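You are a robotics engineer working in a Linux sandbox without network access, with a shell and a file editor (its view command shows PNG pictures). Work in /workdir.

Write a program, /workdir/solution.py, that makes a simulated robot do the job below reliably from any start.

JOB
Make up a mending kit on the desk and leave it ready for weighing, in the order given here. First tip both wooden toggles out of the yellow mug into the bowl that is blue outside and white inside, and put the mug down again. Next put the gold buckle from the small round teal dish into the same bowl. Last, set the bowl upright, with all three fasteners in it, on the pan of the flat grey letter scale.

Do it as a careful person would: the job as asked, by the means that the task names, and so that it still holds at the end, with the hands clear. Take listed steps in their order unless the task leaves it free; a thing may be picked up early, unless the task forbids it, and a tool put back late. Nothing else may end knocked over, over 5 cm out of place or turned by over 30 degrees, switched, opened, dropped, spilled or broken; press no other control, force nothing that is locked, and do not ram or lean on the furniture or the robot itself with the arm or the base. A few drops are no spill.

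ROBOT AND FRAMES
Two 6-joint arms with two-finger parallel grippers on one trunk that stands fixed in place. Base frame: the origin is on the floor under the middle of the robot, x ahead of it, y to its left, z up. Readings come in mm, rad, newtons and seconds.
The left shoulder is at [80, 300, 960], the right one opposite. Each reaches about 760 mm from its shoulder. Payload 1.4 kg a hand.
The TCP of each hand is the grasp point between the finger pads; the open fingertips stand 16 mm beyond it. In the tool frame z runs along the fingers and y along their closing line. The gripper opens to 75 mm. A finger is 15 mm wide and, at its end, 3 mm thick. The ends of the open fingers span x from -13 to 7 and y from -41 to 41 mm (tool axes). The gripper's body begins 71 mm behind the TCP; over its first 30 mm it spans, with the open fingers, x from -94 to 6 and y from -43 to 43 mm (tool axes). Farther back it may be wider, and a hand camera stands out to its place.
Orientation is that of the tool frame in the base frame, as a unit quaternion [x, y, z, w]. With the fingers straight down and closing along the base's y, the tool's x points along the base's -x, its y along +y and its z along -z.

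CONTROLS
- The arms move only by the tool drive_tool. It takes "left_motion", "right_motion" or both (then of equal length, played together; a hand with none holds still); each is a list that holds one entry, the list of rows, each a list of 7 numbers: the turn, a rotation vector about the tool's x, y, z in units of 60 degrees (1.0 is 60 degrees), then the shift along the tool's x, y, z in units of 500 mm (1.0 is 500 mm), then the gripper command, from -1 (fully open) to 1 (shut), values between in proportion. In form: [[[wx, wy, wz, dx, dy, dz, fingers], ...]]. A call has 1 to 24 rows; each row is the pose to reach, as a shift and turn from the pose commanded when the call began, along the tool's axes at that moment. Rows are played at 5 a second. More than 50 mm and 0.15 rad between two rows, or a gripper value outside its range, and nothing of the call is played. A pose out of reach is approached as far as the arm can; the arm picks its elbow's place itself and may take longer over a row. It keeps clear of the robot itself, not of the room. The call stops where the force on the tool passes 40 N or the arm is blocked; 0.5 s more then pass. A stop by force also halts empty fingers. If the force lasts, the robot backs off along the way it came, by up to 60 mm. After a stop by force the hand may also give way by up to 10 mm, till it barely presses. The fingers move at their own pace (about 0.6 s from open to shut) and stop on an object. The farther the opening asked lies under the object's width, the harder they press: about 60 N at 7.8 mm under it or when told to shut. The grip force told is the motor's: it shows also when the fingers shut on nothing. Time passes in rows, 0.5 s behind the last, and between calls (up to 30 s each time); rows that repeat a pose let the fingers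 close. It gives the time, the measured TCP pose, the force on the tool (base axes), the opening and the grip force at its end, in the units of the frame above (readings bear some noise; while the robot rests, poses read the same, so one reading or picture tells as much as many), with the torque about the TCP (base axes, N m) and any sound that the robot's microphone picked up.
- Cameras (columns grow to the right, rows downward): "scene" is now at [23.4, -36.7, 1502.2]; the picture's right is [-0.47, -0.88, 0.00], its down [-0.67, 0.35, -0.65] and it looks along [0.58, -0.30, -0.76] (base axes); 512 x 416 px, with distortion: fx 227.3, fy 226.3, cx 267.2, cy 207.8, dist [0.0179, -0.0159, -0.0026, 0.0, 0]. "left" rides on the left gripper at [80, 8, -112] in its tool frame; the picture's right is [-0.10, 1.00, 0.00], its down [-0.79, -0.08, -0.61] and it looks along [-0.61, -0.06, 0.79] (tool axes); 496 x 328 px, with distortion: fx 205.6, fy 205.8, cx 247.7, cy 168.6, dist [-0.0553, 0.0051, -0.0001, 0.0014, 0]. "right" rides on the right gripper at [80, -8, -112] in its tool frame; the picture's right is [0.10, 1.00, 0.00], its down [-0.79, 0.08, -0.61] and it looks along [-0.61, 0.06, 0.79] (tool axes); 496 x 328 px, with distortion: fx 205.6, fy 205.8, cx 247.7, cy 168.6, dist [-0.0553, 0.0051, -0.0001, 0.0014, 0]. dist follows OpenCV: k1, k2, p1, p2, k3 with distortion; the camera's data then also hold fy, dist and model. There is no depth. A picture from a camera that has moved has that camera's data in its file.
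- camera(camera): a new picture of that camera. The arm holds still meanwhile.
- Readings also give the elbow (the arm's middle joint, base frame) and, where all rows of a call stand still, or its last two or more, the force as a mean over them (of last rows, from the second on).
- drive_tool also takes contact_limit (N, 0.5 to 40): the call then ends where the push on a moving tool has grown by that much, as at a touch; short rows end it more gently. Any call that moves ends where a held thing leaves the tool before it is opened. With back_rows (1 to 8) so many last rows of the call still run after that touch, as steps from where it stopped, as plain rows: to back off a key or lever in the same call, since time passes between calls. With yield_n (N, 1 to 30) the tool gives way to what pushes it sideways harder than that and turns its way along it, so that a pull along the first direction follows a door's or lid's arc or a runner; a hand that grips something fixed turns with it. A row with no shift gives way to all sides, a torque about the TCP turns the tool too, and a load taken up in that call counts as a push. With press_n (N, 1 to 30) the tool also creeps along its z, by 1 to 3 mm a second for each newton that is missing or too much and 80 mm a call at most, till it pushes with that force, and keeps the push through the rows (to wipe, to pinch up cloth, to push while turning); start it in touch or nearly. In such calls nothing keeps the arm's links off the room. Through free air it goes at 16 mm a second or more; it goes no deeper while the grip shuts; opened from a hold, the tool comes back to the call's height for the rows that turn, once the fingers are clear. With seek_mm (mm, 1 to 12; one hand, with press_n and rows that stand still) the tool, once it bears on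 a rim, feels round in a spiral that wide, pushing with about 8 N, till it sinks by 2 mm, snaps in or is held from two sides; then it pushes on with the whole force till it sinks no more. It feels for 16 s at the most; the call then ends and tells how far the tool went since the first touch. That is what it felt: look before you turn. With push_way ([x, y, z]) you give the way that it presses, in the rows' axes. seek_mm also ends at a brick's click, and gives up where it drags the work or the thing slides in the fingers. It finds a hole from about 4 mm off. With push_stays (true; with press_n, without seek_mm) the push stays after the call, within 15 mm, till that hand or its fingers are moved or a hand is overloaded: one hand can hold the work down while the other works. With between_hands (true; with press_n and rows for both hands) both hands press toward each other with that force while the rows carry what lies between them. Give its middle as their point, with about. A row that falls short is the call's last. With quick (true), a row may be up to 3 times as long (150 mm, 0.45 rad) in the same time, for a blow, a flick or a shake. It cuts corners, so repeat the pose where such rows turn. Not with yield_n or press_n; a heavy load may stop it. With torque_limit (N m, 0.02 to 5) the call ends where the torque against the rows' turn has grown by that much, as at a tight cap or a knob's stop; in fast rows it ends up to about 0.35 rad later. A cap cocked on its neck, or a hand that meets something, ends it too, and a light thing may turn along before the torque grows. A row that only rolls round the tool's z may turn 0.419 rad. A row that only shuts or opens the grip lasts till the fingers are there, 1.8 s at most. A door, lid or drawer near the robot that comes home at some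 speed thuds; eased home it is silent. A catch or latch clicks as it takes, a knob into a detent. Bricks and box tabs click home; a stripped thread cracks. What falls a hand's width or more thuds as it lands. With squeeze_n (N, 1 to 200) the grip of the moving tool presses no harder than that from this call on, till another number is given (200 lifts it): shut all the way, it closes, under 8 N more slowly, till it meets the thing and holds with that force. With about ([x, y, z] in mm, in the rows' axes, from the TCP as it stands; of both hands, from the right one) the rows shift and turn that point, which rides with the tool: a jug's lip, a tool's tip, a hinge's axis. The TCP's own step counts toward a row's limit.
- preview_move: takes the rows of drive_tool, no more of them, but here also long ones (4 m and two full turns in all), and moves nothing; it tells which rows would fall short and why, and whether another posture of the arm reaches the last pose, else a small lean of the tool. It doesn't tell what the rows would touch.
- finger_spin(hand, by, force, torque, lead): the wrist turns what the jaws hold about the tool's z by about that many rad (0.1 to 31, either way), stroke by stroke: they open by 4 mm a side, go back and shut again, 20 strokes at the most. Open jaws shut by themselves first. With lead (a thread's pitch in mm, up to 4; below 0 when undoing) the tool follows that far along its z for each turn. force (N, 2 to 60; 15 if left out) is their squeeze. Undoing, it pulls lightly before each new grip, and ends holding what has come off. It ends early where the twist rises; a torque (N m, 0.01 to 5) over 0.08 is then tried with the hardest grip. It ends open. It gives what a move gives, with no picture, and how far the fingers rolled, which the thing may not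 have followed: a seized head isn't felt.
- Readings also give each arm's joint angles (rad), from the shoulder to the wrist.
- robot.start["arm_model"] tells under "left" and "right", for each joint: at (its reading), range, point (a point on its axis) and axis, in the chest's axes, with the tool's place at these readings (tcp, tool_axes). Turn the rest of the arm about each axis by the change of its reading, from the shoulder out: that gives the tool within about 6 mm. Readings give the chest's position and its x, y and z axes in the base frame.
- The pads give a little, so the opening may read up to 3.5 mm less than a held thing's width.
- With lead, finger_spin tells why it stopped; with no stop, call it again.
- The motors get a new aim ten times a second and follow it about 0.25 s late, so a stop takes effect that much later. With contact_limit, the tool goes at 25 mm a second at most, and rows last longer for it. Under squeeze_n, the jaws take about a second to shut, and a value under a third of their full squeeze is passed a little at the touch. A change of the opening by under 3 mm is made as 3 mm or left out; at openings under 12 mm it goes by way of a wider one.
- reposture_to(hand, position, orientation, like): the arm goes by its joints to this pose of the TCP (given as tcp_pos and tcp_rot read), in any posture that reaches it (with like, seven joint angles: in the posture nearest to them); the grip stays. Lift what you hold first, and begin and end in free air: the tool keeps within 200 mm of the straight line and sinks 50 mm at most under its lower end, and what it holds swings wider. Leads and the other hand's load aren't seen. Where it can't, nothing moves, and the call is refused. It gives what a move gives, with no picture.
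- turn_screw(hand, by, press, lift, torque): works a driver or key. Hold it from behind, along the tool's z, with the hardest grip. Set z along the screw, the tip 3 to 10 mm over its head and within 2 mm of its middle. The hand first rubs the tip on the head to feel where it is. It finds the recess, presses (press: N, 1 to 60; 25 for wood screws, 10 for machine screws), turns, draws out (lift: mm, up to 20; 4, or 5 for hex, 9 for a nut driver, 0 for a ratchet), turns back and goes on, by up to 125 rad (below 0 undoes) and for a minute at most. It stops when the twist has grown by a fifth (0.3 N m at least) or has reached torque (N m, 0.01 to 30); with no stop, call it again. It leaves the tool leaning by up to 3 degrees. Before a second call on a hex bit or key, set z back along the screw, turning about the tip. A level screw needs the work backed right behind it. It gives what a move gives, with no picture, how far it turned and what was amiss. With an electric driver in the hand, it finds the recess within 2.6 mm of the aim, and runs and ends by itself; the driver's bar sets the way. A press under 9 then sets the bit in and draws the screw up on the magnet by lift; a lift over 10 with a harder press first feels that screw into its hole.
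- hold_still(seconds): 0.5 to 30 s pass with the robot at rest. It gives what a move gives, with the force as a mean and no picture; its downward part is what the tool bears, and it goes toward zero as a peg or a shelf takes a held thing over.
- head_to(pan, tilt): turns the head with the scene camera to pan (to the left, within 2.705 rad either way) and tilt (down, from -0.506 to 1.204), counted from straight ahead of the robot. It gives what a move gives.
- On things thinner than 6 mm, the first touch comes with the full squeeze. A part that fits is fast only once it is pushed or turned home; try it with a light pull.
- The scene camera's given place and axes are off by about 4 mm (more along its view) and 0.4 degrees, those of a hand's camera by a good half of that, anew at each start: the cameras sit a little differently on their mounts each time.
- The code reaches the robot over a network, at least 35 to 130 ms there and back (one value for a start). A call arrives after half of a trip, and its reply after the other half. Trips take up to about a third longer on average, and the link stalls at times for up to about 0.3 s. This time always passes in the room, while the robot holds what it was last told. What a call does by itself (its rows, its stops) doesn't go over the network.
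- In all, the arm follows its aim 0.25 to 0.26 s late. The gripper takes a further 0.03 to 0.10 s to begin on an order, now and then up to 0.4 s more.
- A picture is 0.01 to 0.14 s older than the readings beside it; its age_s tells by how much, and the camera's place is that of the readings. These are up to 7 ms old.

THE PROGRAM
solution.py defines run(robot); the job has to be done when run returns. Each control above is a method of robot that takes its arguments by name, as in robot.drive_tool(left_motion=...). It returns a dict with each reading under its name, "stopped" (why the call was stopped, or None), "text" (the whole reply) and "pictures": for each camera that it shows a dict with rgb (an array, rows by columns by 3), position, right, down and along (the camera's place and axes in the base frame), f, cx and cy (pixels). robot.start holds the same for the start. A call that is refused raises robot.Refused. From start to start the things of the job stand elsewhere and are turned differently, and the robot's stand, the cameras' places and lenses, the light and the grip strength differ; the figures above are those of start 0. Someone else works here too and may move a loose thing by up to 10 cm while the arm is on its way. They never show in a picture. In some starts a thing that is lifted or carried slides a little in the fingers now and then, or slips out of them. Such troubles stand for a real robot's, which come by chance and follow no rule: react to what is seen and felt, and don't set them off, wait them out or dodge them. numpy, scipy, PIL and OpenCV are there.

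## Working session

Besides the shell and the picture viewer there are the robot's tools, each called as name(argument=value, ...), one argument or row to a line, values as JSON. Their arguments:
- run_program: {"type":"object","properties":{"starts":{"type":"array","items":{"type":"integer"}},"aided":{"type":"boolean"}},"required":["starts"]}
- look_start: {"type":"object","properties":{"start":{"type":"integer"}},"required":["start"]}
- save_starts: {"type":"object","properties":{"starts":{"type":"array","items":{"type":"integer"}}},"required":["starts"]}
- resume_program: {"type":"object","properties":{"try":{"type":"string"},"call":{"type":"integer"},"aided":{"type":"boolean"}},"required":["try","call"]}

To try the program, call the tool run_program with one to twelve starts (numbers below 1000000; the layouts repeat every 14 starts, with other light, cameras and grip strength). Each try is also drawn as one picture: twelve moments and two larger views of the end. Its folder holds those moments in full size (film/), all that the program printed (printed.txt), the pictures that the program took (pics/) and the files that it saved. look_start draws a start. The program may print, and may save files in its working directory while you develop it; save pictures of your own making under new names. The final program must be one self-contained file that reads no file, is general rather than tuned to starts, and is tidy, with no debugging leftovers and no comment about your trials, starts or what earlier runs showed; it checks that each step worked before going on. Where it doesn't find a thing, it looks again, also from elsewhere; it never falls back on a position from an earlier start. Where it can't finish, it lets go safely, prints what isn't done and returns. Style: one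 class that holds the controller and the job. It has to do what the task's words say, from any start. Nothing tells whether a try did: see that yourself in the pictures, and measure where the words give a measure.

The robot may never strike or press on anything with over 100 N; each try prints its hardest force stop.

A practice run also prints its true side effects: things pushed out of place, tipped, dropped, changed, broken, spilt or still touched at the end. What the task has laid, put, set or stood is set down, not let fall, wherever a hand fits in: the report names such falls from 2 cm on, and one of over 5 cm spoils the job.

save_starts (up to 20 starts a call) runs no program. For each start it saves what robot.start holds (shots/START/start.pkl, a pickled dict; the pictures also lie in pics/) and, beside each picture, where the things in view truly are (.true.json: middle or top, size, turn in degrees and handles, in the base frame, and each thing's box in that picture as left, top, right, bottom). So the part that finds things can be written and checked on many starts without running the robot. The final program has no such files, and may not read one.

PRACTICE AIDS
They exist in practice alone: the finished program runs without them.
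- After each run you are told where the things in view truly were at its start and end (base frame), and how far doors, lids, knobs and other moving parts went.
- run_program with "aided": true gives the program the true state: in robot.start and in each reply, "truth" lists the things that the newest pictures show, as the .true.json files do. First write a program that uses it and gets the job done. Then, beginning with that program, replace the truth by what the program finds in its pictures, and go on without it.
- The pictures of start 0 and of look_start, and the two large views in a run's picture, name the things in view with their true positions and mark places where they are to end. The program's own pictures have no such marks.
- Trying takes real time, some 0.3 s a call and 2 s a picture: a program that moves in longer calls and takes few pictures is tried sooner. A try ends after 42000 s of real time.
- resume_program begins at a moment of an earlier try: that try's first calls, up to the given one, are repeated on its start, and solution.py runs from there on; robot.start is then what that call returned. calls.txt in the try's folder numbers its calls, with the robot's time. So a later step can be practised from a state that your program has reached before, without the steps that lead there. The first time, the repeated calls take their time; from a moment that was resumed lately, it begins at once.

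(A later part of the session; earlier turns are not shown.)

```bash
cd /workdir && cat src/c_see.py
```

```text
    # ------------------------------------------------------------------ seeing

    def camera_pose(self, view, estimate=None):
        error = (self.estimate if estimate is None else estimate)[SLOTS[view['name']]]
        if view['name'] == 'scene':
            return view['given'] @ pose_from(Rotation.from_rotvec(error[3:]), error[:3])
        return tool_at(view['name'], view['joints'] + error) @ view['mount']

    def pixels(self, view, points):
        return project(view, self.camera_pose(view), points)

    def take_view(self, name):
        """A new picture, with its colours and with the pixels that the robot leaves free."""
        view = dict(self.robot.camera(camera=name)['pictures'][name], name=name)
        view.update(colour_layers(view['rgb']))
        axes = np.stack([view['right'], view['down'], view['along']], 1)
        view['given'] = pose_from(Rotation.from_matrix(axes), view['position'])
        if name != 'scene':
            view['joints'] = self.read_joints(name)
            view['mount'] = np.linalg.solve(self.read_tool(name), view['given'])
        view['free'] = np.ones(view['light'].shape, np.float32)
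        for hand in HANDS:
            for part in self.robot_parts(hand, own=hand == name):
                if carried(np.linalg.inv(view['given']), part)[:, 2].min() > 5:
                    paint(view['free'], self.pixels(view, part), 0)
        view['open'] = view['free'].copy()
        for hand in HANDS:
            if self.held[hand]:
                self.cover(view, view['free'], self.held[hand][0], self.held_pose(hand))
        return view

    def robot_parts(self, hand, own):
        """Convex clouds of points round an arm's parts; only the gripper for its own camera."""
        *frames, tool = arm_frames(hand, self.joints(hand))
        inner, spare = self.width(hand) / 2, 2 if own else 8
        finger = np.array([(x, inner + y, z) for x, z, thick in
                           ((7 + spare, 16 + spare, 4), (-13 - spare, 16 + spare, 4),
                            (6 + spare, -52, 20), (6 + spare, -75, 20), (-94 - spare, -68, 20))
                           for y in (-spare, thick + spare)])
        body = np.stack(combinations((8, -96), (-48, 48), (-62, -101)), 1)
        parts = [carried(tool, part) for part in (finger, finger * (1, -1, 1), body)]
        if own:
            return parts
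        ball = np.vstack([ring(1, 0, 12), ring(0.7, 0.7, 8), ring(0.7, -0.7, 8), [(0, 0, 1)]])
        shoulder, elbow, wrist, swing = (frame[:3, 3] for frame in frames[1:5])
        palm, lens = carried(tool, np.array([(-44, 0, -100), HAND_CAMERA]))
        fore = carried(frames[2], np.array([(-60., 0, 0)]))[0]
        rods = ((shoulder, elbow, 55), (elbow, fore, 62), (fore, wrist, 45), (wrist, swing, 48),
                (swing, palm, 46), (palm, lens, 24))
        return parts + [np.vstack([a + radius * ball, b + radius * ball]) for a, b, radius in rods]

    def held_pose(self, hand):
        return self.tool(hand) @ self.held[hand][1]

    def cover(self, view, mask, name, pose):
        """Strike from a mask what a thing hides."""
        points = outline(name)
        points = carried(pose, points + 0.1 * (points - points.mean(0)))
        paint(mask, self.pixels(view, points), 0)

    def from_above(self, view, layers, middle, height, half, step):
        """Layers of a picture, resampled on a level square; and the places of its cells."""
        x, y = stencil(half, step)
        places = np.stack([middle[0] + x, middle[1] + y, np.full(x.shape, height)], -1)
        pixels = self.pixels(view, places)
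        return [sample(layer, pixels) for layer in layers], places

    def search_area(self, name, everywhere):
        """Middle and half the side of the square in which a thing is looked for."""
        if everywhere or name not in self.things:
            return (450., 0.), 720.
        return self.things[name][:2, 3], 250.

    def spot_rim(self, view, name, foot, everywhere):
        """The likeliest place of a round thing standing at some height: by its colours, or else
        where it was. None where the camera is too low to measure its rim."""
        radius, height = RIMS[name]
        inner = view['teal' if name == 'dish' else 'plain']
        outer = view['wood'] if name == 'dish' else 1 - view['plain']
        middle, half = self.search_area(name, everywhere)
        step = 4. if half > 300 else 3.
        (inner, outer, yellow, free), places = self.from_above(
            view, (inner, outer, view['yellow'], view['free']), middle, foot + height, half, step)
        distance = np.hypot(*stencil(1.6 * radius, step)) / radius
        score = (share(inner, free, (distance > 0.45) & (distance < 0.88))
                 * share(outer, free, (distance > 1.1) & (distance < 1.3)))
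        if name == 'mug':
            score *= ramp(share(yellow, free, (distance > 1) & (distance < 1.6)), 0.01, 0.07)
        score[np.linalg.norm(places[..., :2] - middle, axis=-1) > half - 80] = 0
        guesses = [(places[peak(score)], rad(22))] * int(score.max() > 0.4)
        if name in self.things:
            guesses.append((self.things[name][:3, 3] + (0, 0, height), rad(11)))
        for place, least_slope in guesses:
            ray = place - self.camera_pose(view)[:3, 3]
            if -ray[2] > np.linalg.norm(ray) * np.sin(least_slope):
                return place[:2]
        return None

    def rim_edges(self, view, name, pixels, reach):
        """The edge beside each expected pixel of a rim: its pixel, its normal, whether there is
        one, and whether one could have been seen."""
        along = np.roll(pixels, -1, 0) - np.roll(pixels, 1, 0)
        normals = along[:, ::-1] * (1, -1) / (np.linalg.norm(along, axis=1)[:, None] + 1e-9)
        normals *= np.sign(((pixels - pixels.mean(0)) * normals).sum())
        steps = np.arange(-reach - 2.5, reach + 2.6, 0.5)
        lines = pixels[:, None] + steps[:, None] * normals[:, None]
        colour, free = sample(view['smooth'], lines), sample(view['free'], lines) > 0.99
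        inside = sample(view['teal' if name == 'dish' else 'plain'], lines)
        slope = np.linalg.norm(colour[:, 6:-4] - colour[:, 4:-6], axis=2)
        free = free[:, :-10] & free[:, 10:]
        fitting = slope * free * inside[:, 1:-9] * (1 - np.minimum(inside[:, 8:-2], inside[:, 10:]))
        row, best = np.arange(len(pixels)), np.clip(fitting.argmax(1), 1, slope.shape[1] - 2)
        before, top, after = (slope[row, best + i] for i in (-1, 0, 1))
        between = np.clip((before - after) / np.minimum(2 * (before - 2 * top + after), -1e-6),
                          -1, 1)
        edges = pixels + (steps[5:-5][best] + between / 2)[:, None] * normals
        found = (fitting[row, best] > 8) & (fitting.argmax(1) == best)
        return edges, normals, found, free[:, free.shape[1] // 2]

    def fit_rims(self, view, names, expected, start, covariance, active):
        """Adjust a Gaussian estimate till the rims that it expects lie on the picture's edges.

        expected maps the estimate to one array of pixels for each rim; the estimate ends with
        one spare number for each rim, by which its edge may appear too wide. Gives the new
        estimate, its covariance and, for each rim, whether it has been confirmed.
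        """
        values, known = start.copy(), np.linalg.inv(covariance)
        nudges = np.eye(len(start))[active] * 1e-4
        for reach in (14, 8, 4, 3):
            edges, normals, found, visible = map(np.array, zip(*(
                self.rim_edges(view, name, pixels, reach)
                for name, pixels in zip(names, expected(values)))))

            def misses(guess):
                return (((expected(guess) - edges) * normals).sum(-1)
                        + guess[-len(names):, None])

            for _ in range(3):
                miss = misses(values)[found]
                slopes = np.stack([misses(values + nudge)[found] - miss for nudge in nudges]) / 1e-4
                weighted = slopes / (1 + (miss * 5 / reach) ** 2)
                information, pull = known.copy(), known @ (values - start)
                information[np.ix_(active, active)] += weighted @ slopes.T
                pull[active] += weighted @ miss
                values = values - np.linalg.solve(information, pull)
        hits = (found & (np.abs(misses(values)) < 1.2)).sum(1)
        confirmed = (hits >= 22) & (hits >= 0.55 * visible.sum(1))
        return values, np.linalg.inv(information), confirmed

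    def look(self, camera, everywhere=False):
        """Take a picture and bring the things' places and the camera's error up to date.
        The view's 'seen' names the round things that it shows."""
        view = self.take_view(camera)
        in_hand = [load[0] for load in self.held.values() if load]
        feet = {name: self.things[name][2, 3] if name in self.things else DESK
                for name in RIMS if name not in in_hand}
        spots = {name: self.spot_rim(view, name, foot, everywhere) for name, foot in feet.items()}
        names = [name for name, spot in spots.items() if spot is not None]
        view['seen'], dish, known = [], self.things.get('dish'), 'mug' in self.things
        while names and not view['seen']:
            names = self.measure(view, names, spots, feet)
        for name in RIMS:
            if name in view['seen'] or (name in self.things and name not in in_hand):
                yaw = bearing_of(self.things[name][:, 0]) if name in self.things else 0.
                self.things[name] = shift(*self.estimate[SLOTS[name]], feet[name]) @ turn(2, yaw)
        if 'mug' in view['seen']:
            self.find_handle(view, known)
        if camera == 'scene' and self.find_scale(view, everywhere):
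            view['seen'].append('scale')
        if 'dish' in view['seen'] and dish is None:
            self.things['buckle'] = self.things['dish'] @ shift(0, 0, DISH_FLOOR)
        elif dish is not None and self.things['buckle'][2, 3] == DESK + DISH_FLOOR:
            self.things['buckle'] = shift(*(self.things['dish'] - dish)[:3, 3]) @ self.things['buckle']
        if camera != 'scene' and dish is not None and 'buckle' not in in_hand:
            if self.find_buckle(view):
                view['seen'].append('buckle')
        return view

    def measure(self, view, names, spots, feet):
        """Fit some rims. If all are confirmed, take them into the estimate, each as the thing
        known before or as one that has been moved. Gives the names of those confirmed."""
        size, count, own = len(self.estimate), len(names), SLOTS[view['name']]
        start = np.concatenate([self.estimate, *(spots[name] for name in names), np.zeros(count)])
        covariance = np.diag(np.r_[np.zeros(size), [40. ** 2] * 2 * count, [0.4 ** 2] * count])
        covariance[:size, :size] = self.covariance
        if view['name'] != 'scene':
            covariance[own, own] += (OFFSET_SPREAD / 6) ** 2
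        rims = np.array([ring(RIMS[name][0], feet[name] + RIMS[name][1], 72) for name in names])

        def expected(guess):
            places = np.insert(guess[size:-count].reshape(count, 1, 2), 2, 0, axis=2)
            return project(view, self.camera_pose(view, guess), rims + places)

        values, covariance, confirmed = self.fit_rims(
            view, names, expected, start, covariance, np.r_[own, size:len(start)])
        if not confirmed.all():
            return [name for name, good in zip(names, confirmed) if good]
        unit = np.eye(len(values))
        fresh = {name: size + 2 * i + np.arange(2) for i, name in enumerate(names)}
        gaps = {name: unit[fresh[name]] - unit[SLOTS[name]] for name in names}
        while gaps:
            spreads = {name: gap @ covariance @ gap.T + 2. * np.eye(2) for name, gap in gaps.items()}
            surprise = {name: gap @ values @ np.linalg.solve(spreads[name], gap @ values)
                        for name, gap in gaps.items()}
            name = min(surprise, key=surprise.get)
            gap = gaps.pop(name)
            if surprise[name] < 14:
                gain = covariance @ gap.T @ np.linalg.inv(spreads[name])
                values = values - gain @ gap @ values
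                covariance = covariance - gain @ gap @ covariance
        keep = np.arange(size)
        for name in names:
            keep[SLOTS[name]] = fresh[name]
        self.estimate, self.covariance = values[keep], covariance[np.ix_(keep, keep)]
        self.covariance = (self.covariance + self.covariance.T) / 2
        view['seen'] = list(names)
        return names

    def note_place(self, name, pose, doubt):
        """Record where a round thing should be now, give or take so many mm."""
        slot = SLOTS[name]
        self.things[name] = shift(*pose[:3, 3]) @ turn(2, bearing_of(pose[:, 0]))
        self.estimate[slot] = pose[:2, 3]
        self.covariance[slot, :] = self.covariance[:, slot] = 0
        self.covariance[slot, slot] = doubt ** 2

    def mug_match(self, view, pose):
        """Overlap, from 0 to 1, of the picture's yellow with that of a mug at a pose."""
        camera = np.linalg.solve(pose, self.camera_pose(view))
        shape = np.zeros_like(view['yellow'])
        top = ring(MUG_RADIUS, MUG_HEIGHT)
        paint(shape, project(view, camera, np.vstack([ring(MUG_RADIUS - 1, 1), top])), 1)
        bar = np.array([(x, y, z) for x, z in ((4, 0), (-4, 0), (0, 4), (0, -4)) for y in (-7, 7)])
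        middles = np.insert(HANDLE, 1, 0, axis=1)
        for a, b in zip(middles, middles[1:]):
            paint(shape, project(view, camera, np.vstack([a + bar, b + bar])), 1)
        if camera[2, 3] > MUG_HEIGHT:
            paint(shape, project(view, camera, ring(*RIMS['mug'])), 0)
        near = np.zeros_like(shape)
        paint(near, project(view, camera, np.vstack([ring(90, -5), ring(90, 105)])), 1)
        near *= view['open']
        return ((np.minimum(shape, view['yellow']) * near).sum()
                / ((np.maximum(shape, view['yellow']) * near).sum() + 1))

    def find_handle(self, view, known):
        """Turn the mug's pose to where its handle shows; far only if that is clearly better."""
        mug = self.things['mug']
        for yaws, gain in ((rad(np.arange(0, 360, 8)), 0.025 * known),
                           (rad(np.arange(-7.5, 7.6, 1.5)), 0.004)):
            scores = np.array([self.mug_match(view, mug @ turn(2, yaw)) for yaw in yaws])
            if scores.max() > self.mug_match(view, mug) + gain:
                mug = mug @ turn(2, yaws[scores.argmax()])
        self.things['mug'] = mug

    def find_scale(self, view, everywhere=False):
        """Look for the grey slab on the wood. Its pose's x points away from its display."""
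        free = view['free'].copy()
        in_hand = [load[0] for load in self.held.values() if load]
        for name in ('mug', 'bowl'):
            if name in self.things and name not in in_hand:
                self.cover(view, free, name, self.things[name])
        middle, half = self.search_area('scale', everywhere)
        best, yaws = (0., None, 0.), rad(np.arange(0, 180, 10))
        for step in (8., 3.):
            (grey, wood, seen), places = self.from_above(
                view, (view['plain'], view['wood'], free), middle, DESK + SCALE_HEIGHT / 2,
                half + 20, step)
            scores = []
            for yaw in yaws:
                along, across = stencil(170, step, yaw)
                out = np.maximum(np.abs(along) - SCALE_SIZE[0] / 2,
                                 np.abs(across) - SCALE_SIZE[1] / 2)
                score = (share(grey, seen, (out < 0) & (out > -22))
                         * share(wood, seen, (out > 4) & (out < 26)))
                scores.append((score.max(), places[peak(score)], yaw))
            best = max(scores, key=lambda entry: entry[0])
            middle, half, yaws = best[1], 160, best[2] + rad(np.arange(-8, 9, 2))
        if best[0] < 0.62:
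            return False
        scale = shift(*middle[:2], DESK + SCALE_HEIGHT) @ turn(2, best[2])
        evidence = [self.panel_contrast(view, free, scale @ turn(2, yaw)) for yaw in (0, np.pi)]
        if 'scale' in self.things:
            evidence[int(self.things['scale'][:3, 0] @ scale[:3, 0] < 0)] += 0.08
        self.things['scale'] = scale @ turn(2, np.pi * np.argmax(evidence))
        view['scale'] = best[0]
        return True

    def panel_contrast(self, view, free, scale):
        """How uneven the scale's top is where this pose would put its display and button."""
        x, y = np.mgrid[-97:-76:2, -64:34:2]
        pixels = self.pixels(view, carried(scale, np.stack([x, y, 0 * x], -1).astype(float)))
        light, seen = sample(view['light'], pixels), sample(free, pixels) > 0.99
        if seen.mean() < 0.5:
            return 0.06
        return float(np.std(light[seen]))

    def find_buckle(self, view):
        """Look for the buckle in the dish and, if it has left that, round its last place."""
        last = self.things['buckle']
        areas = [(self.things['dish'][:3, 3] + (0, 0, DISH_FLOOR), 32)] * ('dish' in view['seen'])
        areas += [(last[:3, 3], 130)] * int(last[2, 3] != DESK + DISH_FLOOR)
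        for middle, half in areas:
            pose = self.match_buckle(view, middle, middle[2], half)
            if pose is not None:
                self.things['buckle'] = pose @ turn(2, np.pi * (pose[:, 0] @ last[:, 0] < 0))
                return True
        return False

    def match_buckle(self, view, middle, height, half):
        """The pose of the gold frame lying at some height, x along its length, or None."""
        free = view['free'].copy()
        for name in {'mug', 'bowl'} & self.things.keys():
            self.cover(view, free, name, self.things[name])
        step, best = 0.8, (0., None, 0.)
        (gold, seen), places = self.from_above(
            view, (view['gold'], free), middle, height + 3, half + 25, step)
        seen = (seen > 0.99).astype(np.float32)
        for yaw in rad(np.arange(0, 180, 4)):
            along, across = stencil(25, step, yaw)
            out = np.maximum(np.abs(along) - BUCKLE_SIZE[0] / 2, np.abs(across) - BUCKLE_SIZE[1] / 2)
            bars = (out < 0) & ((out > -2.8) | (np.abs(along) < 1.3))
            bars = cv2.GaussianBlur(bars.astype(np.float32), (0, 0), 1.2)
            area = (out < 5).astype(np.float32)
            mean, square = share(gold, seen, area, 1e-3), share(gold * gold, seen, area, 1e-3)
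            score = ((share(gold, seen, bars, 1e-3) - mean) * bars[area > 0].mean()
                     / bars[area > 0].std() / np.sqrt(np.maximum(square - mean ** 2, 0) + 0.04 ** 2))
            score *= share(np.ones_like(seen), seen, area, 1.) > 0.8
            if score.max() > best[0]:
                best = score.max(), places[peak(score)], yaw
        view['buckle'] = best[0]
        return shift(*best[1][:2], height) @ turn(2, best[2]) if best[0] > 0.5 else None

    def bowl_contents(self, view):
        """Places of the toggles in the bowl, and whether the buckle shows in it."""
        bowl, step = self.things['bowl'], 1.
        inside = np.zeros_like(view['free'])
        paint(inside, self.pixels(view, carried(bowl, ring(RIMS['bowl'][0] - 5, RIMS['bowl'][1]))), 1)
        inside *= view['free']
        (brown, gold), places = self.from_above(
            view, (view['wood'] * inside, view['yellow'] * inside), bowl[:2, 3],
            bowl[2, 3] + BOWL_FLOOR + 8, 80, step)
        toggles, shapes = [], []
        for yaw in rad(np.arange(0, 180, 15)):
            along, across = stencil(22, step, yaw)
            shapes.append(np.hypot(2 * along / TOGGLE_SIZE[0], 2 * across / TOGGLE_SIZE[1]))
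        view['toggles'] = []
        for _ in range(3):
            scores = np.array([share(brown, np.ones_like(brown), shape < 0.9) for shape in shapes])
            best, *cell = peak(scores)
            view['toggles'].append(round(float(scores.max()), 2))
            if scores.max() < 0.5:
                break
            toggles.append((places[tuple(cell)] - bowl[:3, 3]) * (1, 1, 0))
            spot = np.zeros_like(brown)
            spot[tuple(cell)] = 1
            brown = brown * (cv2.dilate(spot, (shapes[best] < 1.3).astype(np.uint8)) == 0)
        view['gold_area'] = gold.sum() * step ** 2
        return toggles, gold.sum() * step ** 2 > 40
```

```bash
cd /workdir && cat src/d_plan.py
```

```text
    # ------------------------------------------------------------------ room to move

    def margin(self, hand, joints, load):
        """How far true joint angles, and the commands for them, stay within the limits."""
        read = joints - self.offsets(hand)
        both = np.stack([read, read - self.sag(hand, read, load)])
        room = np.minimum(both - JOINT_LOW, JOINT_HIGH - both) * (1, 1, 0.4, 1, 1, 1)
        return room.min(axis=(0, -1))

    def distance(self, points, names):
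        """How far points are from the robot's body and from the things named."""
        gaps = [corner_distance(points[..., 0] - PLATE_FRONT, points[..., 2] - PLATE_TOP)]
        gaps += [corner_distance(np.linalg.norm(points[..., :2] - base[:2], axis=-1) - BASE_RADIUS,
                                 points[..., 2] - BASE_TOP) for base in ARM_BASE.values()]
        if 'desk' in names:
            gaps.append(points[..., 2] - DESK - 5)
        for name in names & self.things.keys():
            x, y, z = np.moveaxis(carried(np.linalg.inv(self.things[name]), points), -1, 0)
            if name == 'scale':
                beside = np.maximum(np.abs(x) - SCALE_SIZE[0] / 2, np.abs(y) - SCALE_SIZE[1] / 2)
                gaps.append(corner_distance(beside, z))
            if name == 'mug':
                gaps.append(corner_distance(np.maximum(np.abs(x - 56) - 20, np.abs(y) - 8), z - 84))
            if name in RIMS:
                gaps.append(corner_distance(np.hypot(x, y) - RIMS[name][0] - 1, z - RIMS[name][1]))
        return np.min(gaps, axis=0)

    def clearance(self, hand, joints, load, touching=()):
        """The least gap round an arm and its load. Fingers and load may touch what is named."""
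        *frames, tool = arm_frames(hand, joints)
        elbow, wrist = frames[2][..., None, :3, 3], frames[3][..., None, :3, 3]
        body = np.concatenate([carried(tool, HAND_BALLS[:, :3]), wrist, (elbow + wrist) / 2], -2)
        radii = np.r_[HAND_BALLS[:, 3], 42, 45]
        opening = 20 if load else WORK_OPENING if touching else FULL_OPENING
        finger = FINGER_BALLS[:, :3] + (0, opening / 2, 0)
        ends, sizes = np.vstack([finger, finger * (1, -1, 1)]), np.tile(FINGER_BALLS[:, 3], 2)
        names = {'desk', 'scale', *RIMS}
        if load:
            names.discard(load[0])
            ends = np.vstack([ends, carried(load[1], outline(load[0]))])
            sizes = np.pad(sizes, (0, len(ends) - len(sizes)))
        ends = carried(tool, ends)
        *frames, tool = arm_frames(other_than(hand), self.home[other_than(hand)])
        others = np.vstack([carried(tool, np.array([(0, 0, -20), (-44, 0, -110), HAND_CAMERA])),
                            frames[3][:3, 3], frames[2][:3, 3]])
        apart = np.linalg.norm(body[..., None, :] - others, axis=-1) - (65, 90, 45, 70, 80)
        return np.min([(self.distance(body, names) - radii).min(-1),
                       (self.distance(ends, names - set(touching)) - sizes).min(-1),
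                       (apart.min(-1) - radii).min(-1)], axis=0)

    def strain(self, hand, tools, load=None, touching=()):
        """A cost for each row of tool poses: nought with room to spare, or up to IMPOSSIBLE."""
        joints = joints_for(hand, tools)
        margin = self.margin(hand, joints, load).min(1)
        gap = np.zeros_like(margin)
        gap[margin > 0] = self.clearance(hand, joints[margin > 0], load, touching).min(1)
        return 3 * ramp(margin, rad(9), 0) ** 2 + 3 * ramp(gap, 25, 0) ** 2 + IMPOSSIBLE * (gap < 2)

    def route(self, hand, goal, land=True):
        """True joint angles from here to a tool pose, lifted just over what lies between."""
        load, start = self.held[hand], self.aimed_tool(hand)
        ends = joints_for(hand, np.array([start, goal]))
        count = int(max(np.linalg.norm(goal[:3, 3] - start[:3, 3]) / (18 if load else 28),
                        np.abs(ends[1] - ends[0]).max() / 0.09)) + 2
        tools = tool_at(hand, np.linspace(*ends, count))
        tools[:, 2, 3] = np.linspace(start[2, 3], goal[2, 3], count)
        lifts = np.arange(0, 141, 5.)
        joints = np.clip(joints_for(hand, shift(0, 0, lifts[:, None]) @ tools),
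                         JOINT_LOW + self.offsets(hand), JOINT_HIGH + self.offsets(hand))
        needed = np.minimum(self.clearance(hand, joints, load), 18).argmax(0)
        apart = np.abs(np.arange(count) - np.arange(count)[:, None])
        levels = (needed - 4 * np.maximum(apart - 1, 0)).max(1)
        return np.vstack([joints[levels[0]:0:-3, 0][::-1], joints[levels, np.arange(count)],
                          *([joints[levels[-1]:0:-3, -1], ends[1]] if land else [])])

    # ------------------------------------------------------------------ plans
    # A plan is a cost and a row of tool poses: the first in free air, the last at the work.

    def plan_view(self, hand, point, slope, side):
        """The camera looks down on a point at some slope, from some angle beside the arm."""
        aside, lean, steep, reach = combinations(
            rad(np.arange(-60, 61, 15)), rad(np.arange(0, 51, 10)), rad(np.arange(30, 71, 8)),
            (170., 210., 260., 320.))
        tools = (shift(*point) @ turn(2, bearing_of(point - ARM_BASE[hand]) + aside)
                 @ turn(1, steep) @ shift(-reach, 0, 0) @ turn(1, -steep)
                 @ fingers_down(0, lean) @ shift(*-HAND_CAMERA))[:, None]
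        return cheapest(self.strain(hand, tools) + ((rad(68) - steep - lean) / rad(12)) ** 2
                        + ((steep - slope) / rad(15)) ** 2 + ((aside - side) / rad(35)) ** 2
                        + ((reach - 200) / 100) ** 2, tools)

    def plan_mug(self, hand):
        """A grasp by the handle, or else by the rim, from which the mug can be tipped out."""
        spot, side, lean = combinations(rad(np.arange(60, 301, 15)), (-1, 1), rad([45, 54]))
        grasps = np.vstack([shift(64, 0, 66) @ fingers_down(np.pi, rad([45, 55])),
                            turn(2, spot) @ shift(37.5, 0, 80) @ fingers_down(side * np.pi / 2, lean)])
        tools = way_in(self.things['mug'] @ grasps)
        cost = self.strain(hand, tools, None, ['mug']) + 0.3 * twist(hand, tools)
        cost[2:] += 3
        total = np.full(len(cost), IMPOSSIBLE)
        for i in np.argsort(cost)[:12]:
            if cost[i] < total.min():
                total[i] = cost[i] + self.plan_tipping(hand, grasps[i])[0]
        return cheapest(total, tools)

    def plan_tipping(self, hand, grasp):
        """Tipping the mug over the bowl, toward whichever bearing the wrist allows."""
        bearing, lip, least = combinations(rad(np.arange(0, 360, 10)), rad(np.arange(-30, 31, 15)),
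                                           (-8., 8., 24., 40.))
        lip = wrapped(lip + bearing_of(grasp[:, 2]))
        ways = np.array([bearing, lip, least])[..., None]
        tools = tipping_poses(self.things['bowl'], *ways) @ grasp
        load = 'mug', np.linalg.inv(grasp)
        joints = joints_for(hand, tools[:, ::3])
        standing = joints_for(hand, self.things['mug'] @ grasp)
        halfway = tool_at(hand, (joints[:, 0] + standing) / 2) @ load[1]
        return cheapest(self.strain(hand, tools[:, ::3], load, ['bowl']) + (least + 8) / 25
                        + 0.3 * np.linalg.norm(joints[:, 0] - standing, axis=1)
                        + 0.3 * (np.diff(joints, axis=1) ** 2).sum((1, 2))
                        + IMPOSSIBLE * (halfway[:, 2, 2] < np.cos(TILTS[0]))
                        + IMPOSSIBLE * (np.abs(lip) < rad(60)), tools)

    def plan_buckle(self, hand):
        """A pinch of the buckle, best by its long sides, the fingertips on what it lies on."""
        quarter, lean = combinations(np.arange(4), rad(np.arange(0, 36, 5)))
        tools = way_in(self.things['buckle'] @ shift(0, 0, 5 * np.sin(lean))
                       @ fingers_down(quarter * np.pi / 2, lean)
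                       @ shift(3 - 5 * ramp(lean, 0, rad(20)), 0, -FINGER_TIP))
        return cheapest(self.strain(hand, tools, None, ['dish', 'desk']) + 0.3 * twist(hand, tools)
                        + 0.7 * (quarter % 2) + 6 * lean ** 2 + self.plan_laying(hand)[0], tools)

    def plan_laying(self, hand):
        """The fingertips go just over the bowl's floor, away from the toggles."""
        spots = np.vstack([ring(0, 0, 1), ring(8, 0, 8), ring(16, 0, 12)])
        room = np.linalg.norm(spots[:, None] - np.vstack([*self.toggles, (0, 0, 30)]), axis=2).min(1)
        spot = carried(self.things['bowl'], spots)[room.argmax()] + (0, 0, BOWL_FLOOR + 9)
        aside, lean = combinations(rad(np.arange(-45, 46, 15)), rad(np.arange(15, 41, 5)))
        tools = (shift(*spot) @ fingers_down(bearing_of(spot - ARM_BASE[hand]) + aside, lean)
                 @ shift(-4, 0, -FINGER_TIP))
        tools = way_down(tools, 80)
        return cheapest(self.strain(hand, tools, None, ['bowl']) + aside ** 2 + 4 * lean ** 2, tools)

    def plan_bowl(self, hand):
        """A grasp of the bowl's wall from which the bowl can be stood on the pan."""
        plans = []
        for side, lean in zip(*combinations((-1, 1), rad([0, 15, 30, 45]))):
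            grasp = shift(*BOWL_GRIP) @ turn(1, BOWL_SLOPE) @ fingers_down(side * np.pi / 2, lean)
            tools = way_in(self.things['bowl'] @ turn(2, rad(np.arange(0, 360, 7.5))) @ grasp)
            cost, tools = cheapest(self.strain(hand, tools, None, ['bowl'])
                                   + 0.3 * twist(hand, tools) + 2 * lean ** 2, tools)
            plans.append((cost + self.plan_weighing(hand, grasp, tools[-1])[0], tools))
        return cheapest(*zip(*plans))

    def plan_weighing(self, hand, grasp, start):
        """The bowl comes down on the pan's middle, or a little nearer if that is beyond reach."""
        pan = self.pan()
        yaw, short = combinations(rad(np.arange(0, 360, 7.5)), np.arange(0, 25, 6.))
        tools = way_down(shift(*pan) @ turn(2, bearing_of(ARM_BASE[hand] - pan)) @ shift(short, 0, 0)
                         @ turn(2, yaw) @ grasp, 22)
        effort = np.linalg.norm(joints_for(hand, tools[:, 0]) - joints_for(hand, start), axis=1)
        return cheapest(self.strain(hand, tools, ('bowl', np.linalg.inv(grasp)), ['scale', 'desk'])
                        + 0.5 * effort + (short / 13) ** 2, tools)

    def plan_return(self, hand):
        """A held thing goes back to where it stood, or beside that if room is lacking."""
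        name, in_tool = self.held[hand]
        x, y = combinations(*[np.arange(-30, 31, 10.)] * 2)
        tools = way_down(shift(x, y, 0) @ self.things[name] @ np.linalg.inv(in_tool), 25)
        cost = self.strain(hand, tools, self.held[hand], ['desk', 'dish', 'scale'][:3 - 2 * (name == 'mug')])
        return cheapest(np.minimum(cost, 10) + np.hypot(x, y) / 15, tools)

    def pan(self):
        return (self.things['scale'] @ shift(PAN_SHIFT, 0, 0))[:3, 3]
```

```bash
cd /workdir && cat src/e_job.py
```

```text
    # ------------------------------------------------------------------ handling

    def swung(self, hand, toward, most):
        """The tool's first pose, with only the arm's base turned toward some joint angles."""
        joints = self.home[hand] + self.offsets(hand)
        joints[0] += np.clip(toward[0] - joints[0], -most, most)
        return tool_at(hand, joints)

    def park(self, hand):
        """Take an arm back, the way that it came, to near its first place."""
        if hand in self.at_work:
            joints = self.joints(hand)
            self.opening[hand] = FULL_OPENING
            for most in (rad(22), rad(7)):
                self.follow(hand, self.route(hand, self.swung(hand, joints, most), land=False))
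            self.at_work.remove(hand)

    def unfold(self, hand):
        """Move a hand straight outward if its camera is close to the arm's base."""
        tool, base = self.aimed_tool(hand), self.aim[hand][0]
        room = np.linalg.norm((carried(tool, HAND_CAMERA[None])[0] - ARM_BASE[hand])[:2])
        if room < BASE_RADIUS + 45:
            way = BASE_RADIUS + 75 - room
            self.slide(hand, shift(way * np.cos(base), way * np.sin(base), 0) @ tool, step=30)
            self.home[hand] = self.aim[hand]

    def travel(self, hand, goal):
        """Take a hand to a tool pose. An arm first swings clear of whatever it stands beside."""
        self.park(other_than(hand))
        if hand not in self.at_work:
            self.at_work.add(hand)
            self.unfold(hand)
            gate = self.swung(hand, joints_for(hand, goal), rad(22))
            self.follow(hand, self.route(hand, gate, land=False), pause=0)
        self.follow(hand, self.route(hand, goal))

    def choose(self, plan):
        """The hand that suits a plan best, with a liking for the one that is at work."""
        costs = {hand: plan(hand)[0] for hand in HANDS}
        hand = min(HANDS, key=lambda hand: costs[hand] - 1.5 * (hand in self.at_work))
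        if costs[hand] >= IMPOSSIBLE:
            raise RuntimeError('neither hand can get there')
        return hand

    def require(self, *names):
        for name in names:
            if name not in self.things:
                raise RuntimeError(f'the {name} was not found')

    def survey(self):
        """Find the things; where one does not show, look from elsewhere."""
        pan, tilt = self.reading['head pan, tilt']
        missing = {'scale', *RIMS} - set(self.look('scene', everywhere=True)['seen'])
        for hand in HANDS:
            if missing & RIMS.keys():
                missing -= set(self.look(hand, everywhere=True)['seen'])
        for turned in (0.5, -0.5, 1.1, -1.1):
            if missing:
                self.reading = self.robot.head_to(pan=float(np.clip(pan + turned, -2.7, 2.7)),
                                                  tilt=0.9)
                missing -= set(self.look('scene', everywhere=True)['seen'])
        if abs(self.reading['head pan, tilt'][0] - pan) > 0.1:
            self.reading = self.robot.head_to(pan=float(pan), tilt=float(tilt))
        for hand in HANDS:
            if missing:
                self.travel(hand, shift(0, 0, 60) @ self.swung(hand, [pan], rad(22)))
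                for camera in ('scene', hand):
                    missing -= set(self.look(camera, everywhere=True)['seen'])
                self.park(hand)

    def inspect(self, name, hand=None, slope=rad(42), side=0.):
        """A hand camera's view of a thing from close by, following it if it has been moved."""
        for further in (0, 0, 0.7, -0.7):
            point = self.things[name][:3, 3] + (0, 0, RIMS[name][1] if name in RIMS else 0)

            def plan(hand):
                return self.plan_view(hand, point, slope, side + further)

            looker = hand if hand and plan(hand)[0] < IMPOSSIBLE else self.choose(plan)
            self.opening[looker] = FULL_OPENING
            self.travel(looker, plan(looker)[1][0])
            view = self.look(looker)
            if name not in view['seen']:
                self.look('scene', everywhere=True)
            elif np.linalg.norm(self.things[name][:2, 3] - point[:2]) < 45:
                return view
        raise RuntimeError(f'the {name} does not show from close by')

    def sighted(self, hand, name):
        """Look whether a thing is where it is thought to be, and correct its place if it isn't."""
        for camera in ('scene',) if self.held[hand] and self.held[hand][0] == 'mug' else (hand, 'scene'):
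            view = self.look(camera)
            if name in view['seen'] or (name == 'mug' and camera == hand
                                        and self.mug_match(view, self.things[name]) > 0.75):
                return True
        return False

    def close_in(self, hand, name, plan):
        """Go to a plan's first pose, till the thing is seen to lie as planned. Gives its poses."""
        for _ in range(4):
            cost, tools = plan(hand)
            if cost >= IMPOSSIBLE:
                raise RuntimeError(f'the {hand} hand cannot get at the {name}')
            planned_for = self.things[name]
            self.travel(hand, tools[0])
            self.settle(hand)
            if not self.sighted(hand, name):
                raise RuntimeError(f'the {name} is lost from sight')
            corrected = self.things[name] @ np.linalg.inv(planned_for) @ tools
            if np.linalg.norm(corrected[-1, :3, 3] - tools[-1, :3, 3]) < 12:
                self.slide(hand, corrected[0])
                return corrected
        raise RuntimeError(f'the {name} does not stay in its place')

    def pick_up(self, name, plan):
        """Grasp a thing with the hand that suits the plan and lift it a little. Gives the hand."""
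        hand = self.choose(plan)
        forward = bearing_of(plan(hand)[1][-1, :3, 2] - plan(hand)[1][-1, :3, 0])
        side = wrapped(forward - bearing_of(self.things[name][:3, 3] - ARM_BASE[hand]))
        self.inspect(name, hand, side=np.clip(side / 2, -0.5, 0.5))
        if self.choose(plan) != hand:
            hand = self.inspect(name, other_than(hand))['name']
        self.opening[hand] = FULL_OPENING
        tool = self.close_in(hand, name, plan)[-1]
        self.fingers(hand, WORK_OPENING, pause=2)
        self.slide(hand, shift(0, 0, 7 * (name == 'buckle')) @ tool, step=8)
        self.settle(hand)
        if name == 'buckle':
            self.touch_down(hand)
            tool = shift(0, 0, (self.tool(hand) - tool)[2, 3]) @ tool
        self.fingers(hand, 0)
        self.held[hand] = name, np.linalg.solve(tool, self.things[name])
        self.check_hold(hand)
        self.slide(hand, shift(0, 0, 25) @ tool, step=6)
        self.settle(hand, 4)
        self.check_hold(hand)
        return hand

    def holds(self, hand):
        least, most = GRIP_WIDTHS[self.held[hand][0]]
        return least < self.width(hand) < most

    def check_hold(self, hand):
        if not self.holds(hand):
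            raise RuntimeError(f'the {hand} hand has no hold of the {self.held[hand][0]}')

    def set_down(self, hand, tools):
        """Lower a held thing from a plan's first pose to its last, let go and back off."""
        name = self.held[hand][0]
        self.slide(hand, shift(0, 0, 2) @ tools[-1], step=6)
        self.settle(hand, 5)
        self.check_hold(hand)
        if name != 'buckle':
            self.slide(hand, shift(0, 0, -3) @ tools[-1], bearing=0., pause=2)
        place = tools[-1] @ self.held[hand][1]
        self.held[hand] = None
        self.fingers(hand, self.width(hand) + 12, pause=3)
        if name == 'buckle':
            self.slide(hand, tools[0])
        else:
            self.note_place(name, place, 6.)
            self.fingers(hand, WORK_OPENING, pause=2)
            self.slide(hand, way_in(tools[-1])[0], step=10)

    def put_back(self, hand):
        tools = self.plan_return(hand)[1]
        self.travel(hand, tools[0])
        self.set_down(hand, tools)

    def let_go(self):
        """After trouble: set down what is still held, free the fingers, and clear the view."""
        for hand in list(self.at_work):
            if self.held[hand]:
                self.fingers(hand, 0)
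            if self.held[hand] and self.holds(hand):
                self.put_back(hand)
            else:
                if self.held[hand]:
                    self.note_loss(hand)
                self.fingers(hand, WORK_OPENING)
                self.slide(hand, way_in(self.aimed_tool(hand))[0], step=10)
            self.park(hand)

    def note_loss(self, hand):
        """A thing has left the fingers: it is to be looked for under them."""
        name, pose = self.held[hand][0], self.held_pose(hand)
        self.held[hand] = None
        over_scale = 'scale' in self.things and np.all(
            np.abs(np.linalg.solve(self.things['scale'], pose)[:2, 3]) < np.array(SCALE_SIZE) / 2)
        pose[2, 3] = DESK + SCALE_HEIGHT * over_scale
        if name == 'buckle':
            self.things[name] = shift(*pose[:3, 3])
        else:
            self.note_place(name, pose, 30.)

    # ------------------------------------------------------------------ the job

    def tip_toggles(self):
        self.require('mug', 'bowl')
        hand = self.pick_up('mug', self.plan_mug)
        grasp = np.linalg.inv(self.held[hand][1])
        tools = self.close_in(hand, 'bowl', lambda hand: self.plan_tipping(hand, grasp))
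        joints = joints_for(hand, tools)
        self.follow(hand, joints, pause=5)
        self.follow(hand, joints[::-2])
        self.put_back(hand)

    def lay_buckle(self):
        self.require('dish', 'bowl')
        hand = self.pick_up('buckle', self.plan_buckle)
        self.set_down(hand, self.close_in(hand, 'bowl', self.plan_laying))

    def weigh_bowl(self):
        self.require('bowl', 'scale')
        hand = self.pick_up('bowl', self.plan_bowl)
        self.set_down(hand, self.close_in(hand, 'scale', lambda hand: self.plan_weighing(
            hand, np.linalg.inv(self.held[hand][1]), self.tool(hand))))

    def look_into_bowl(self, buckle):
        """Whether the bowl holds both toggles and, if asked, the buckle; seen from up to three sides."""
        self.require('bowl')
        for side in (0., 0.8, -0.8):
            view = self.inspect('bowl', slope=rad(62), side=side)
            self.toggles, gold = self.bowl_contents(view)
            if gold if buckle else len(self.toggles) >= 2:
                return True
        return False

    def toggles_are_in(self):
        return self.look_into_bowl(buckle=False)

    def buckle_is_in(self):
        return self.look_into_bowl(buckle=True)

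    def bowl_is_on_pan(self):
        self.require('bowl', 'scale')
        self.inspect('bowl', slope=rad(50))
        self.look('scene')
        off = self.things['bowl'][:3, 3] - self.pan()
        return abs(off[2]) < 5 and np.linalg.norm(off) < 36

    def achieve(self, step, is_done):
        """Do a step till it is seen to be done, some times at the most."""
        troubled = False
        for _ in range(5):
            try:
                if troubled:
                    self.let_go()
                    self.survey()
                    if is_done():
                        return True
                step()
                if is_done():
                    return True
                troubled = False
            except (RuntimeError, self.robot.Refused) as trouble:
                print(f'Trouble: {trouble}')
                troubled = True
        return False

    def run(self):
        steps = [('tip both toggles into the bowl', self.tip_toggles, self.toggles_are_in),
                 ('put the buckle into the bowl', self.lay_buckle, self.buckle_is_in),
                 ('set the bowl on the scale', self.weigh_bowl, self.bowl_is_on_pan)]
        self.survey()
        while steps and self.achieve(*steps[0][1:]):
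            steps.pop(0)
        if not steps:
            print('The mending kit stands on the scale.')
            return
        try:
            self.let_go()
        except (RuntimeError, self.robot.Refused) as trouble:
            print(f'Trouble: {trouble}')
        print('Not done: ' + '; '.join(step[0] for step in steps))


def run(robot):
    MendingKit(robot).run()
```

run_program(
  starts=[4,8,6],
  aided=true,
)

```text
start 4: the program ran to its end; ended at 144 s after 89 calls; force stops 0; side effects: none; picture: runs/010_start4/film.png
truly, at the start (base frame, mm): mug middle [669.0, 262.0, 807.0], turned -89.0 degrees; cereal bowl middle [490.0, 250.0, 794.0], turned 135.0 degrees; belt buckle middle [268.0, 271.0, 766.0], turned -89.0 degrees; letter scale pan top [581.0, 488.0, 778.0], turned -89.0 degrees; trinket dish middle [268.0, 271.0, 771.0], turned -89.0 degrees; stitch selector middle [97.0, 483.0, 965.0], turned to 0.0 degrees (shut 0.0, open 70.0); handwheel middle [164.0, 559.0, 975.0], turned to -0.0 degrees (shut 0.0, open 360.0); letter scale tare button middle [479.0, 431.0, 779.0], slid to -0.0 (shut 0.0, open 2.0); winder spindle middle [92.0, 557.0, 1033.0], turned to 0.0 degrees (shut 0.0, open 360.0); sewing machine middle [-43.0, 554.0, 926.0], turned 1.0 degrees; letter scale middle [564.0, 488.0, 769.0], turned -89.0 degrees; stapler middle [399.0, 684.0, 776.0], turned -79.0 degrees; stapler arm middle [399.0, 683.0, 801.0], turned to -0.0 degrees (shut 0.0, open 9.0)
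truly, at the end (base frame, mm): mug middle [663.0, 272.0, 807.0], turned -100.0 degrees; cereal bowl middle [590.0, 491.0, 812.0], turned -158.0 degrees; wooden toggle middle [586.0, 483.0, 791.0], turned -85.0 degrees; wooden toggle middle [588.0, 511.0, 791.0], turned 159.0 degrees; belt buckle middle [606.0, 494.0, 794.0], turned 61.0 degrees; letter scale pan top [581.0, 488.0, 778.0], turned -89.0 degrees; letter scale middle [564.0, 488.0, 769.0], turned -89.0 degrees; battery charger middle [823.0, 499.0, 776.0], turned 1.0 degrees; battery charger cord middle [795.0, 737.0, 772.0]; flat battery middle [919.0, 466.0, 766.0], turned -85.0 degrees; trinket dish middle [272.0, 274.0, 771.0], turned -88.0 degrees; thread spool middle [427.0, 732.0, 1227.0], turned -9.0 degrees; handwheel middle [164.0, 559.0, 975.0], turned to -0.0 degrees (shut 0.0, open 360.0); flat battery middle [947.0, 466.0, 766.0], turned -94.0 degrees; thread spool middle [456.0, 770.0, 1227.0], turned -47.0 degrees; pincushion middle [687.0, 791.0, 1223.0], turned -89.0 degrees
truly, parts that move: stitch selector turns from 0 (shut) to 70 (open) degrees: 0 at the start, 0 to 0 on the way, 0 at the end; handwheel turns from 0 (shut) to 360 (open) degrees: -0 at the start, -0 to -0 on the way, -0 at the end; letter scale tare button slides from 0 (shut) to 2 (open) mm: -0 at the start, -0 to -0 on the way, -0 at the end; winder spindle turns from 0 (shut) to 360 (open) degrees: 0 at the start, 0 to 0 on the way, 0 at the end; stapler arm turns from 0 (shut) to 9 (open) degrees: -0 at the start, -0 to -0 on the way, -0 at the end; charger contact 1 slides from 0 (shut) to 4 (open) mm: -0 at the start, -0 to -0 on the way, -0 at the end; charger contact 2 slides from 0 (shut) to 4 (open)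 mm: -0 at the start, -0 to -0 on the way, -0 at the end; charger contact 3 slides from 0 (shut) to 4 (open) mm: -0 at the start, -0 to -0 on the way, -0 at the end
The mending kit stands on the scale.

start 8: the program ran to its end; ended at 172 s after 91 calls; force stops 0; side effects: belt buckle was let fall 5 cm into its place; picture: runs/010_start8/film.png
truly, at the start (base frame, mm): mug middle [593.0, -212.0, 807.0], turned -139.0 degrees; cereal bowl middle [473.0, -112.0, 794.0], turned 103.0 degrees; belt buckle middle [343.0, 101.0, 766.0], turned -139.0 degrees; letter scale pan top [710.0, -1.0, 778.0], turned -139.0 degrees; sewing machine switch middle [406.0, 335.0, 795.0], turned to -0.0 degrees (shut 0.0, open 20.0); sewing speed dial middle [395.0, 368.0, 875.0], turned to 0.0 degrees (shut 0.0, open 70.0); handwheel middle [497.0, 365.0, 975.0], turned to -0.0 degrees (shut 0.0, open 360.0); thread spool middle [372.0, 325.0, 787.0], turned -96.0 degrees; empty bobbin middle [316.0, 382.0, 766.0], turned -139.0 degrees; sewing machine middle [361.0, 521.0, 926.0], turned -49.0 degrees; stapler arm middle [743.0, 264.0, 801.0], turned to -0.0 degrees (shut 0.0, open 9.0); stapler middle [744.0, 265.0, 776.0], turned -129.0 degrees; sewing machine cord middle [651.0, 487.0, 775.0]; trinket dish middle [343.0, 101.0, 771.0], turned -139.0 degrees; letter scale tare button middle [601.0, 41.0, 779.0], slid to -0.0 (shut 0.0, open 2.0); letter scale middle [699.0, 13.0, 769.0], turned -139.0 degrees
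truly, at the end (base frame, mm): mug middle [595.0, -217.0, 807.0], turned -140.0 degrees; cereal bowl middle [707.0, -25.0, 812.0], turned 141.0 degrees; wooden toggle middle [711.0, -45.0, 791.0], turned 12.0 degrees; wooden toggle middle [705.0, -33.0, 791.0], turned 19.0 degrees; belt buckle middle [710.0, -11.0, 788.0], turned -157.0 degrees; letter scale pan top [710.0, -1.0, 778.0], turned -139.0 degrees; sewing machine switch middle [406.0, 335.0, 795.0], turned to -0.0 degrees (shut 0.0, open 20.0); sewing speed dial middle [395.0, 368.0, 875.0], turned to 0.0 degrees (shut 0.0, open 70.0); handwheel middle [497.0, 365.0, 975.0], turned to -0.0 degrees (shut 0.0, open 360.0); thread spool middle [372.0, 325.0, 787.0], turned -96.0 degrees; letter scale tare button middle [601.0, 41.0, 779.0], slid to -0.0 (shut 0.0, open 2.0); letter scale middle [699.0, 13.0, 769.0], turned -139.0 degrees; empty bobbin middle [316.0, 382.0, 766.0], turned -139.0 degrees; sewing machine middle [361.0, 521.0, 926.0], turned -49.0 degrees; stapler arm middle [743.0, 264.0, 801.0], turned to -0.0 degrees (shut 0.0, open 9.0); stapler middle [744.0, 265.0, 776.0], turned -129.0 degrees
truly, parts that move: sewing machine switch turns from 0 (shut) to 20 (open) degrees: -0 at the start, -0 to -0 on the way, -0 at the end; sewing speed dial turns from 0 (shut) to 70 (open) degrees: 0 at the start, 0 to 0 on the way, 0 at the end; handwheel turns from 0 (shut) to 360 (open) degrees: -0 at the start, -0 to -0 on the way, -0 at the end; stapler arm turns from 0 (shut) to 9 (open) degrees: -0 at the start, -0 to -0 on the way, -0 at the end; letter scale tare button slides from 0 (shut) to 2 (open) mm: -0 at the start, -0 to -0 on the way, -0 at the end; stitch selector turns from 0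 (shut) to 70 (open) degrees: 0 at the start, 0 to 0 on the way, 0 at the end
Trouble: the right arm stopped: stopped in row 9 (right hand): the held thing left the tool; the commanded pose is now the measured one
The mending kit stands on the scale.

start 6: the program ran to its end; ended at 147 s after 84 calls; force stops 0; side effects: none; picture: runs/010_start6/film.png
truly, at the start (base frame, mm): mug middle [507.0, -137.0, 807.0], turned 179.0 degrees; cereal bowl middle [488.0, 23.0, 794.0], turned -25.0 degrees; belt buckle middle [533.0, 262.0, 766.0], turned 179.0 degrees; letter scale pan top [736.0, -60.0, 778.0], turned 179.0 degrees; trinket dish middle [533.0, 262.0, 771.0], turned 179.0 degrees; ink pad middle [516.0, -518.0, 766.0], turned -91.0 degrees; rubber stamp middle [596.0, -519.0, 794.0], turned -91.0 degrees; flat battery middle [699.0, -397.0, 766.0], turned -178.0 degrees; thread spool middle [706.0, 408.0, 787.0], turned -139.0 degrees; battery charger middle [736.0, -302.0, 776.0], turned -91.0 degrees; sewing machine switch middle [738.0, 393.0, 795.0], turned to -0.0 degrees (shut 0.0, open 20.0); charger contact 3 middle [765.0, -314.0, 790.0], slid to -0.0 (shut 0.0, open 4.0); charger contact 2 middle [766.0, -292.0, 790.0], slid to -0.0 (shut 0.0, open 4.0); charger contact 4 middle [765.0, -336.0, 790.0], slid to -0.0 (shut 0.0, open 4.0); charger contact 1 middle [766.0, -270.0, 790.0], slid to -0.0 (shut 0.0, open 4.0); stitch selector middle [752.0, 424.0, 965.0], turned to 0.0 degrees (shut 0.0, open 70.0)
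truly, at the end (base frame, mm): mug middle [508.0, -137.0, 807.0], turned 179.0 degrees; cereal bowl middle [739.0, -65.0, 812.0], turned 3.0 degrees; wooden toggle middle [731.0, -79.0, 791.0], turned -28.0 degrees; wooden toggle middle [725.0, -55.0, 791.0], turned -57.0 degrees; belt buckle middle [755.0, -64.0, 788.0], turned 178.0 degrees; letter scale pan top [736.0, -60.0, 778.0], turned 179.0 degrees; trinket dish middle [534.0, 258.0, 771.0], turned 179.0 degrees; letter scale middle [737.0, -42.0, 769.0], turned 179.0 degrees; letter scale tare button middle [684.0, 45.0, 779.0], slid to -0.0 (shut 0.0, open 2.0); battery charger middle [736.0, -302.0, 776.0], turned -91.0 degrees; thread spool middle [706.0, 408.0, 787.0], turned -139.0 degrees; flat battery middle [699.0, -397.0, 766.0], turned -178.0 degrees; sewing machine switch middle [738.0, 393.0, 795.0], turned to -0.0 degrees (shut 0.0, open 20.0); stapler arm middle [939.0, 113.0, 801.0], turned to -0.0 degrees (shut 0.0, open 9.0); stapler middle [940.0, 113.0, 776.0], turned -171.0 degrees; sewing speed dial middle [752.0, 424.0, 875.0], turned to 0.0 degrees (shut 0.0, open 70.0)
truly, parts that move: sewing machine switch turns from 0 (shut) to 20 (open) degrees: -0 at the start, -0 to -0 on the way, -0 at the end; charger contact 3 slides from 0 (shut) to 4 (open) mm: -0 at the start, -0 to -0 on the way, -0 at the end; charger contact 2 slides from 0 (shut) to 4 (open) mm: -0 at the start, -0 to -0 on the way, -0 at the end; charger contact 4 slides from 0 (shut) to 4 (open) mm: -0 at the start, -0 to -0 on the way, -0 at the end; charger contact 1 slides from 0 (shut) to 4 (open) mm: -0 at the start, -0 to -0 on the way, -0 at the end; stitch selector turns from 0 (shut) to 70 (open) degrees: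 0 at the start, 0 to 0 on the way, 0 at the end; letter scale tare button slides from 0 (shut) to 2 (open) mm: -0 at the start, -0 to -0 on the way, -0 at the end; handwheel turns from 0 (shut) to 360 (open) degrees: -0 at the start, -0 to -0 on the way, -0 at the end
The mending kit stands on the scale.
```

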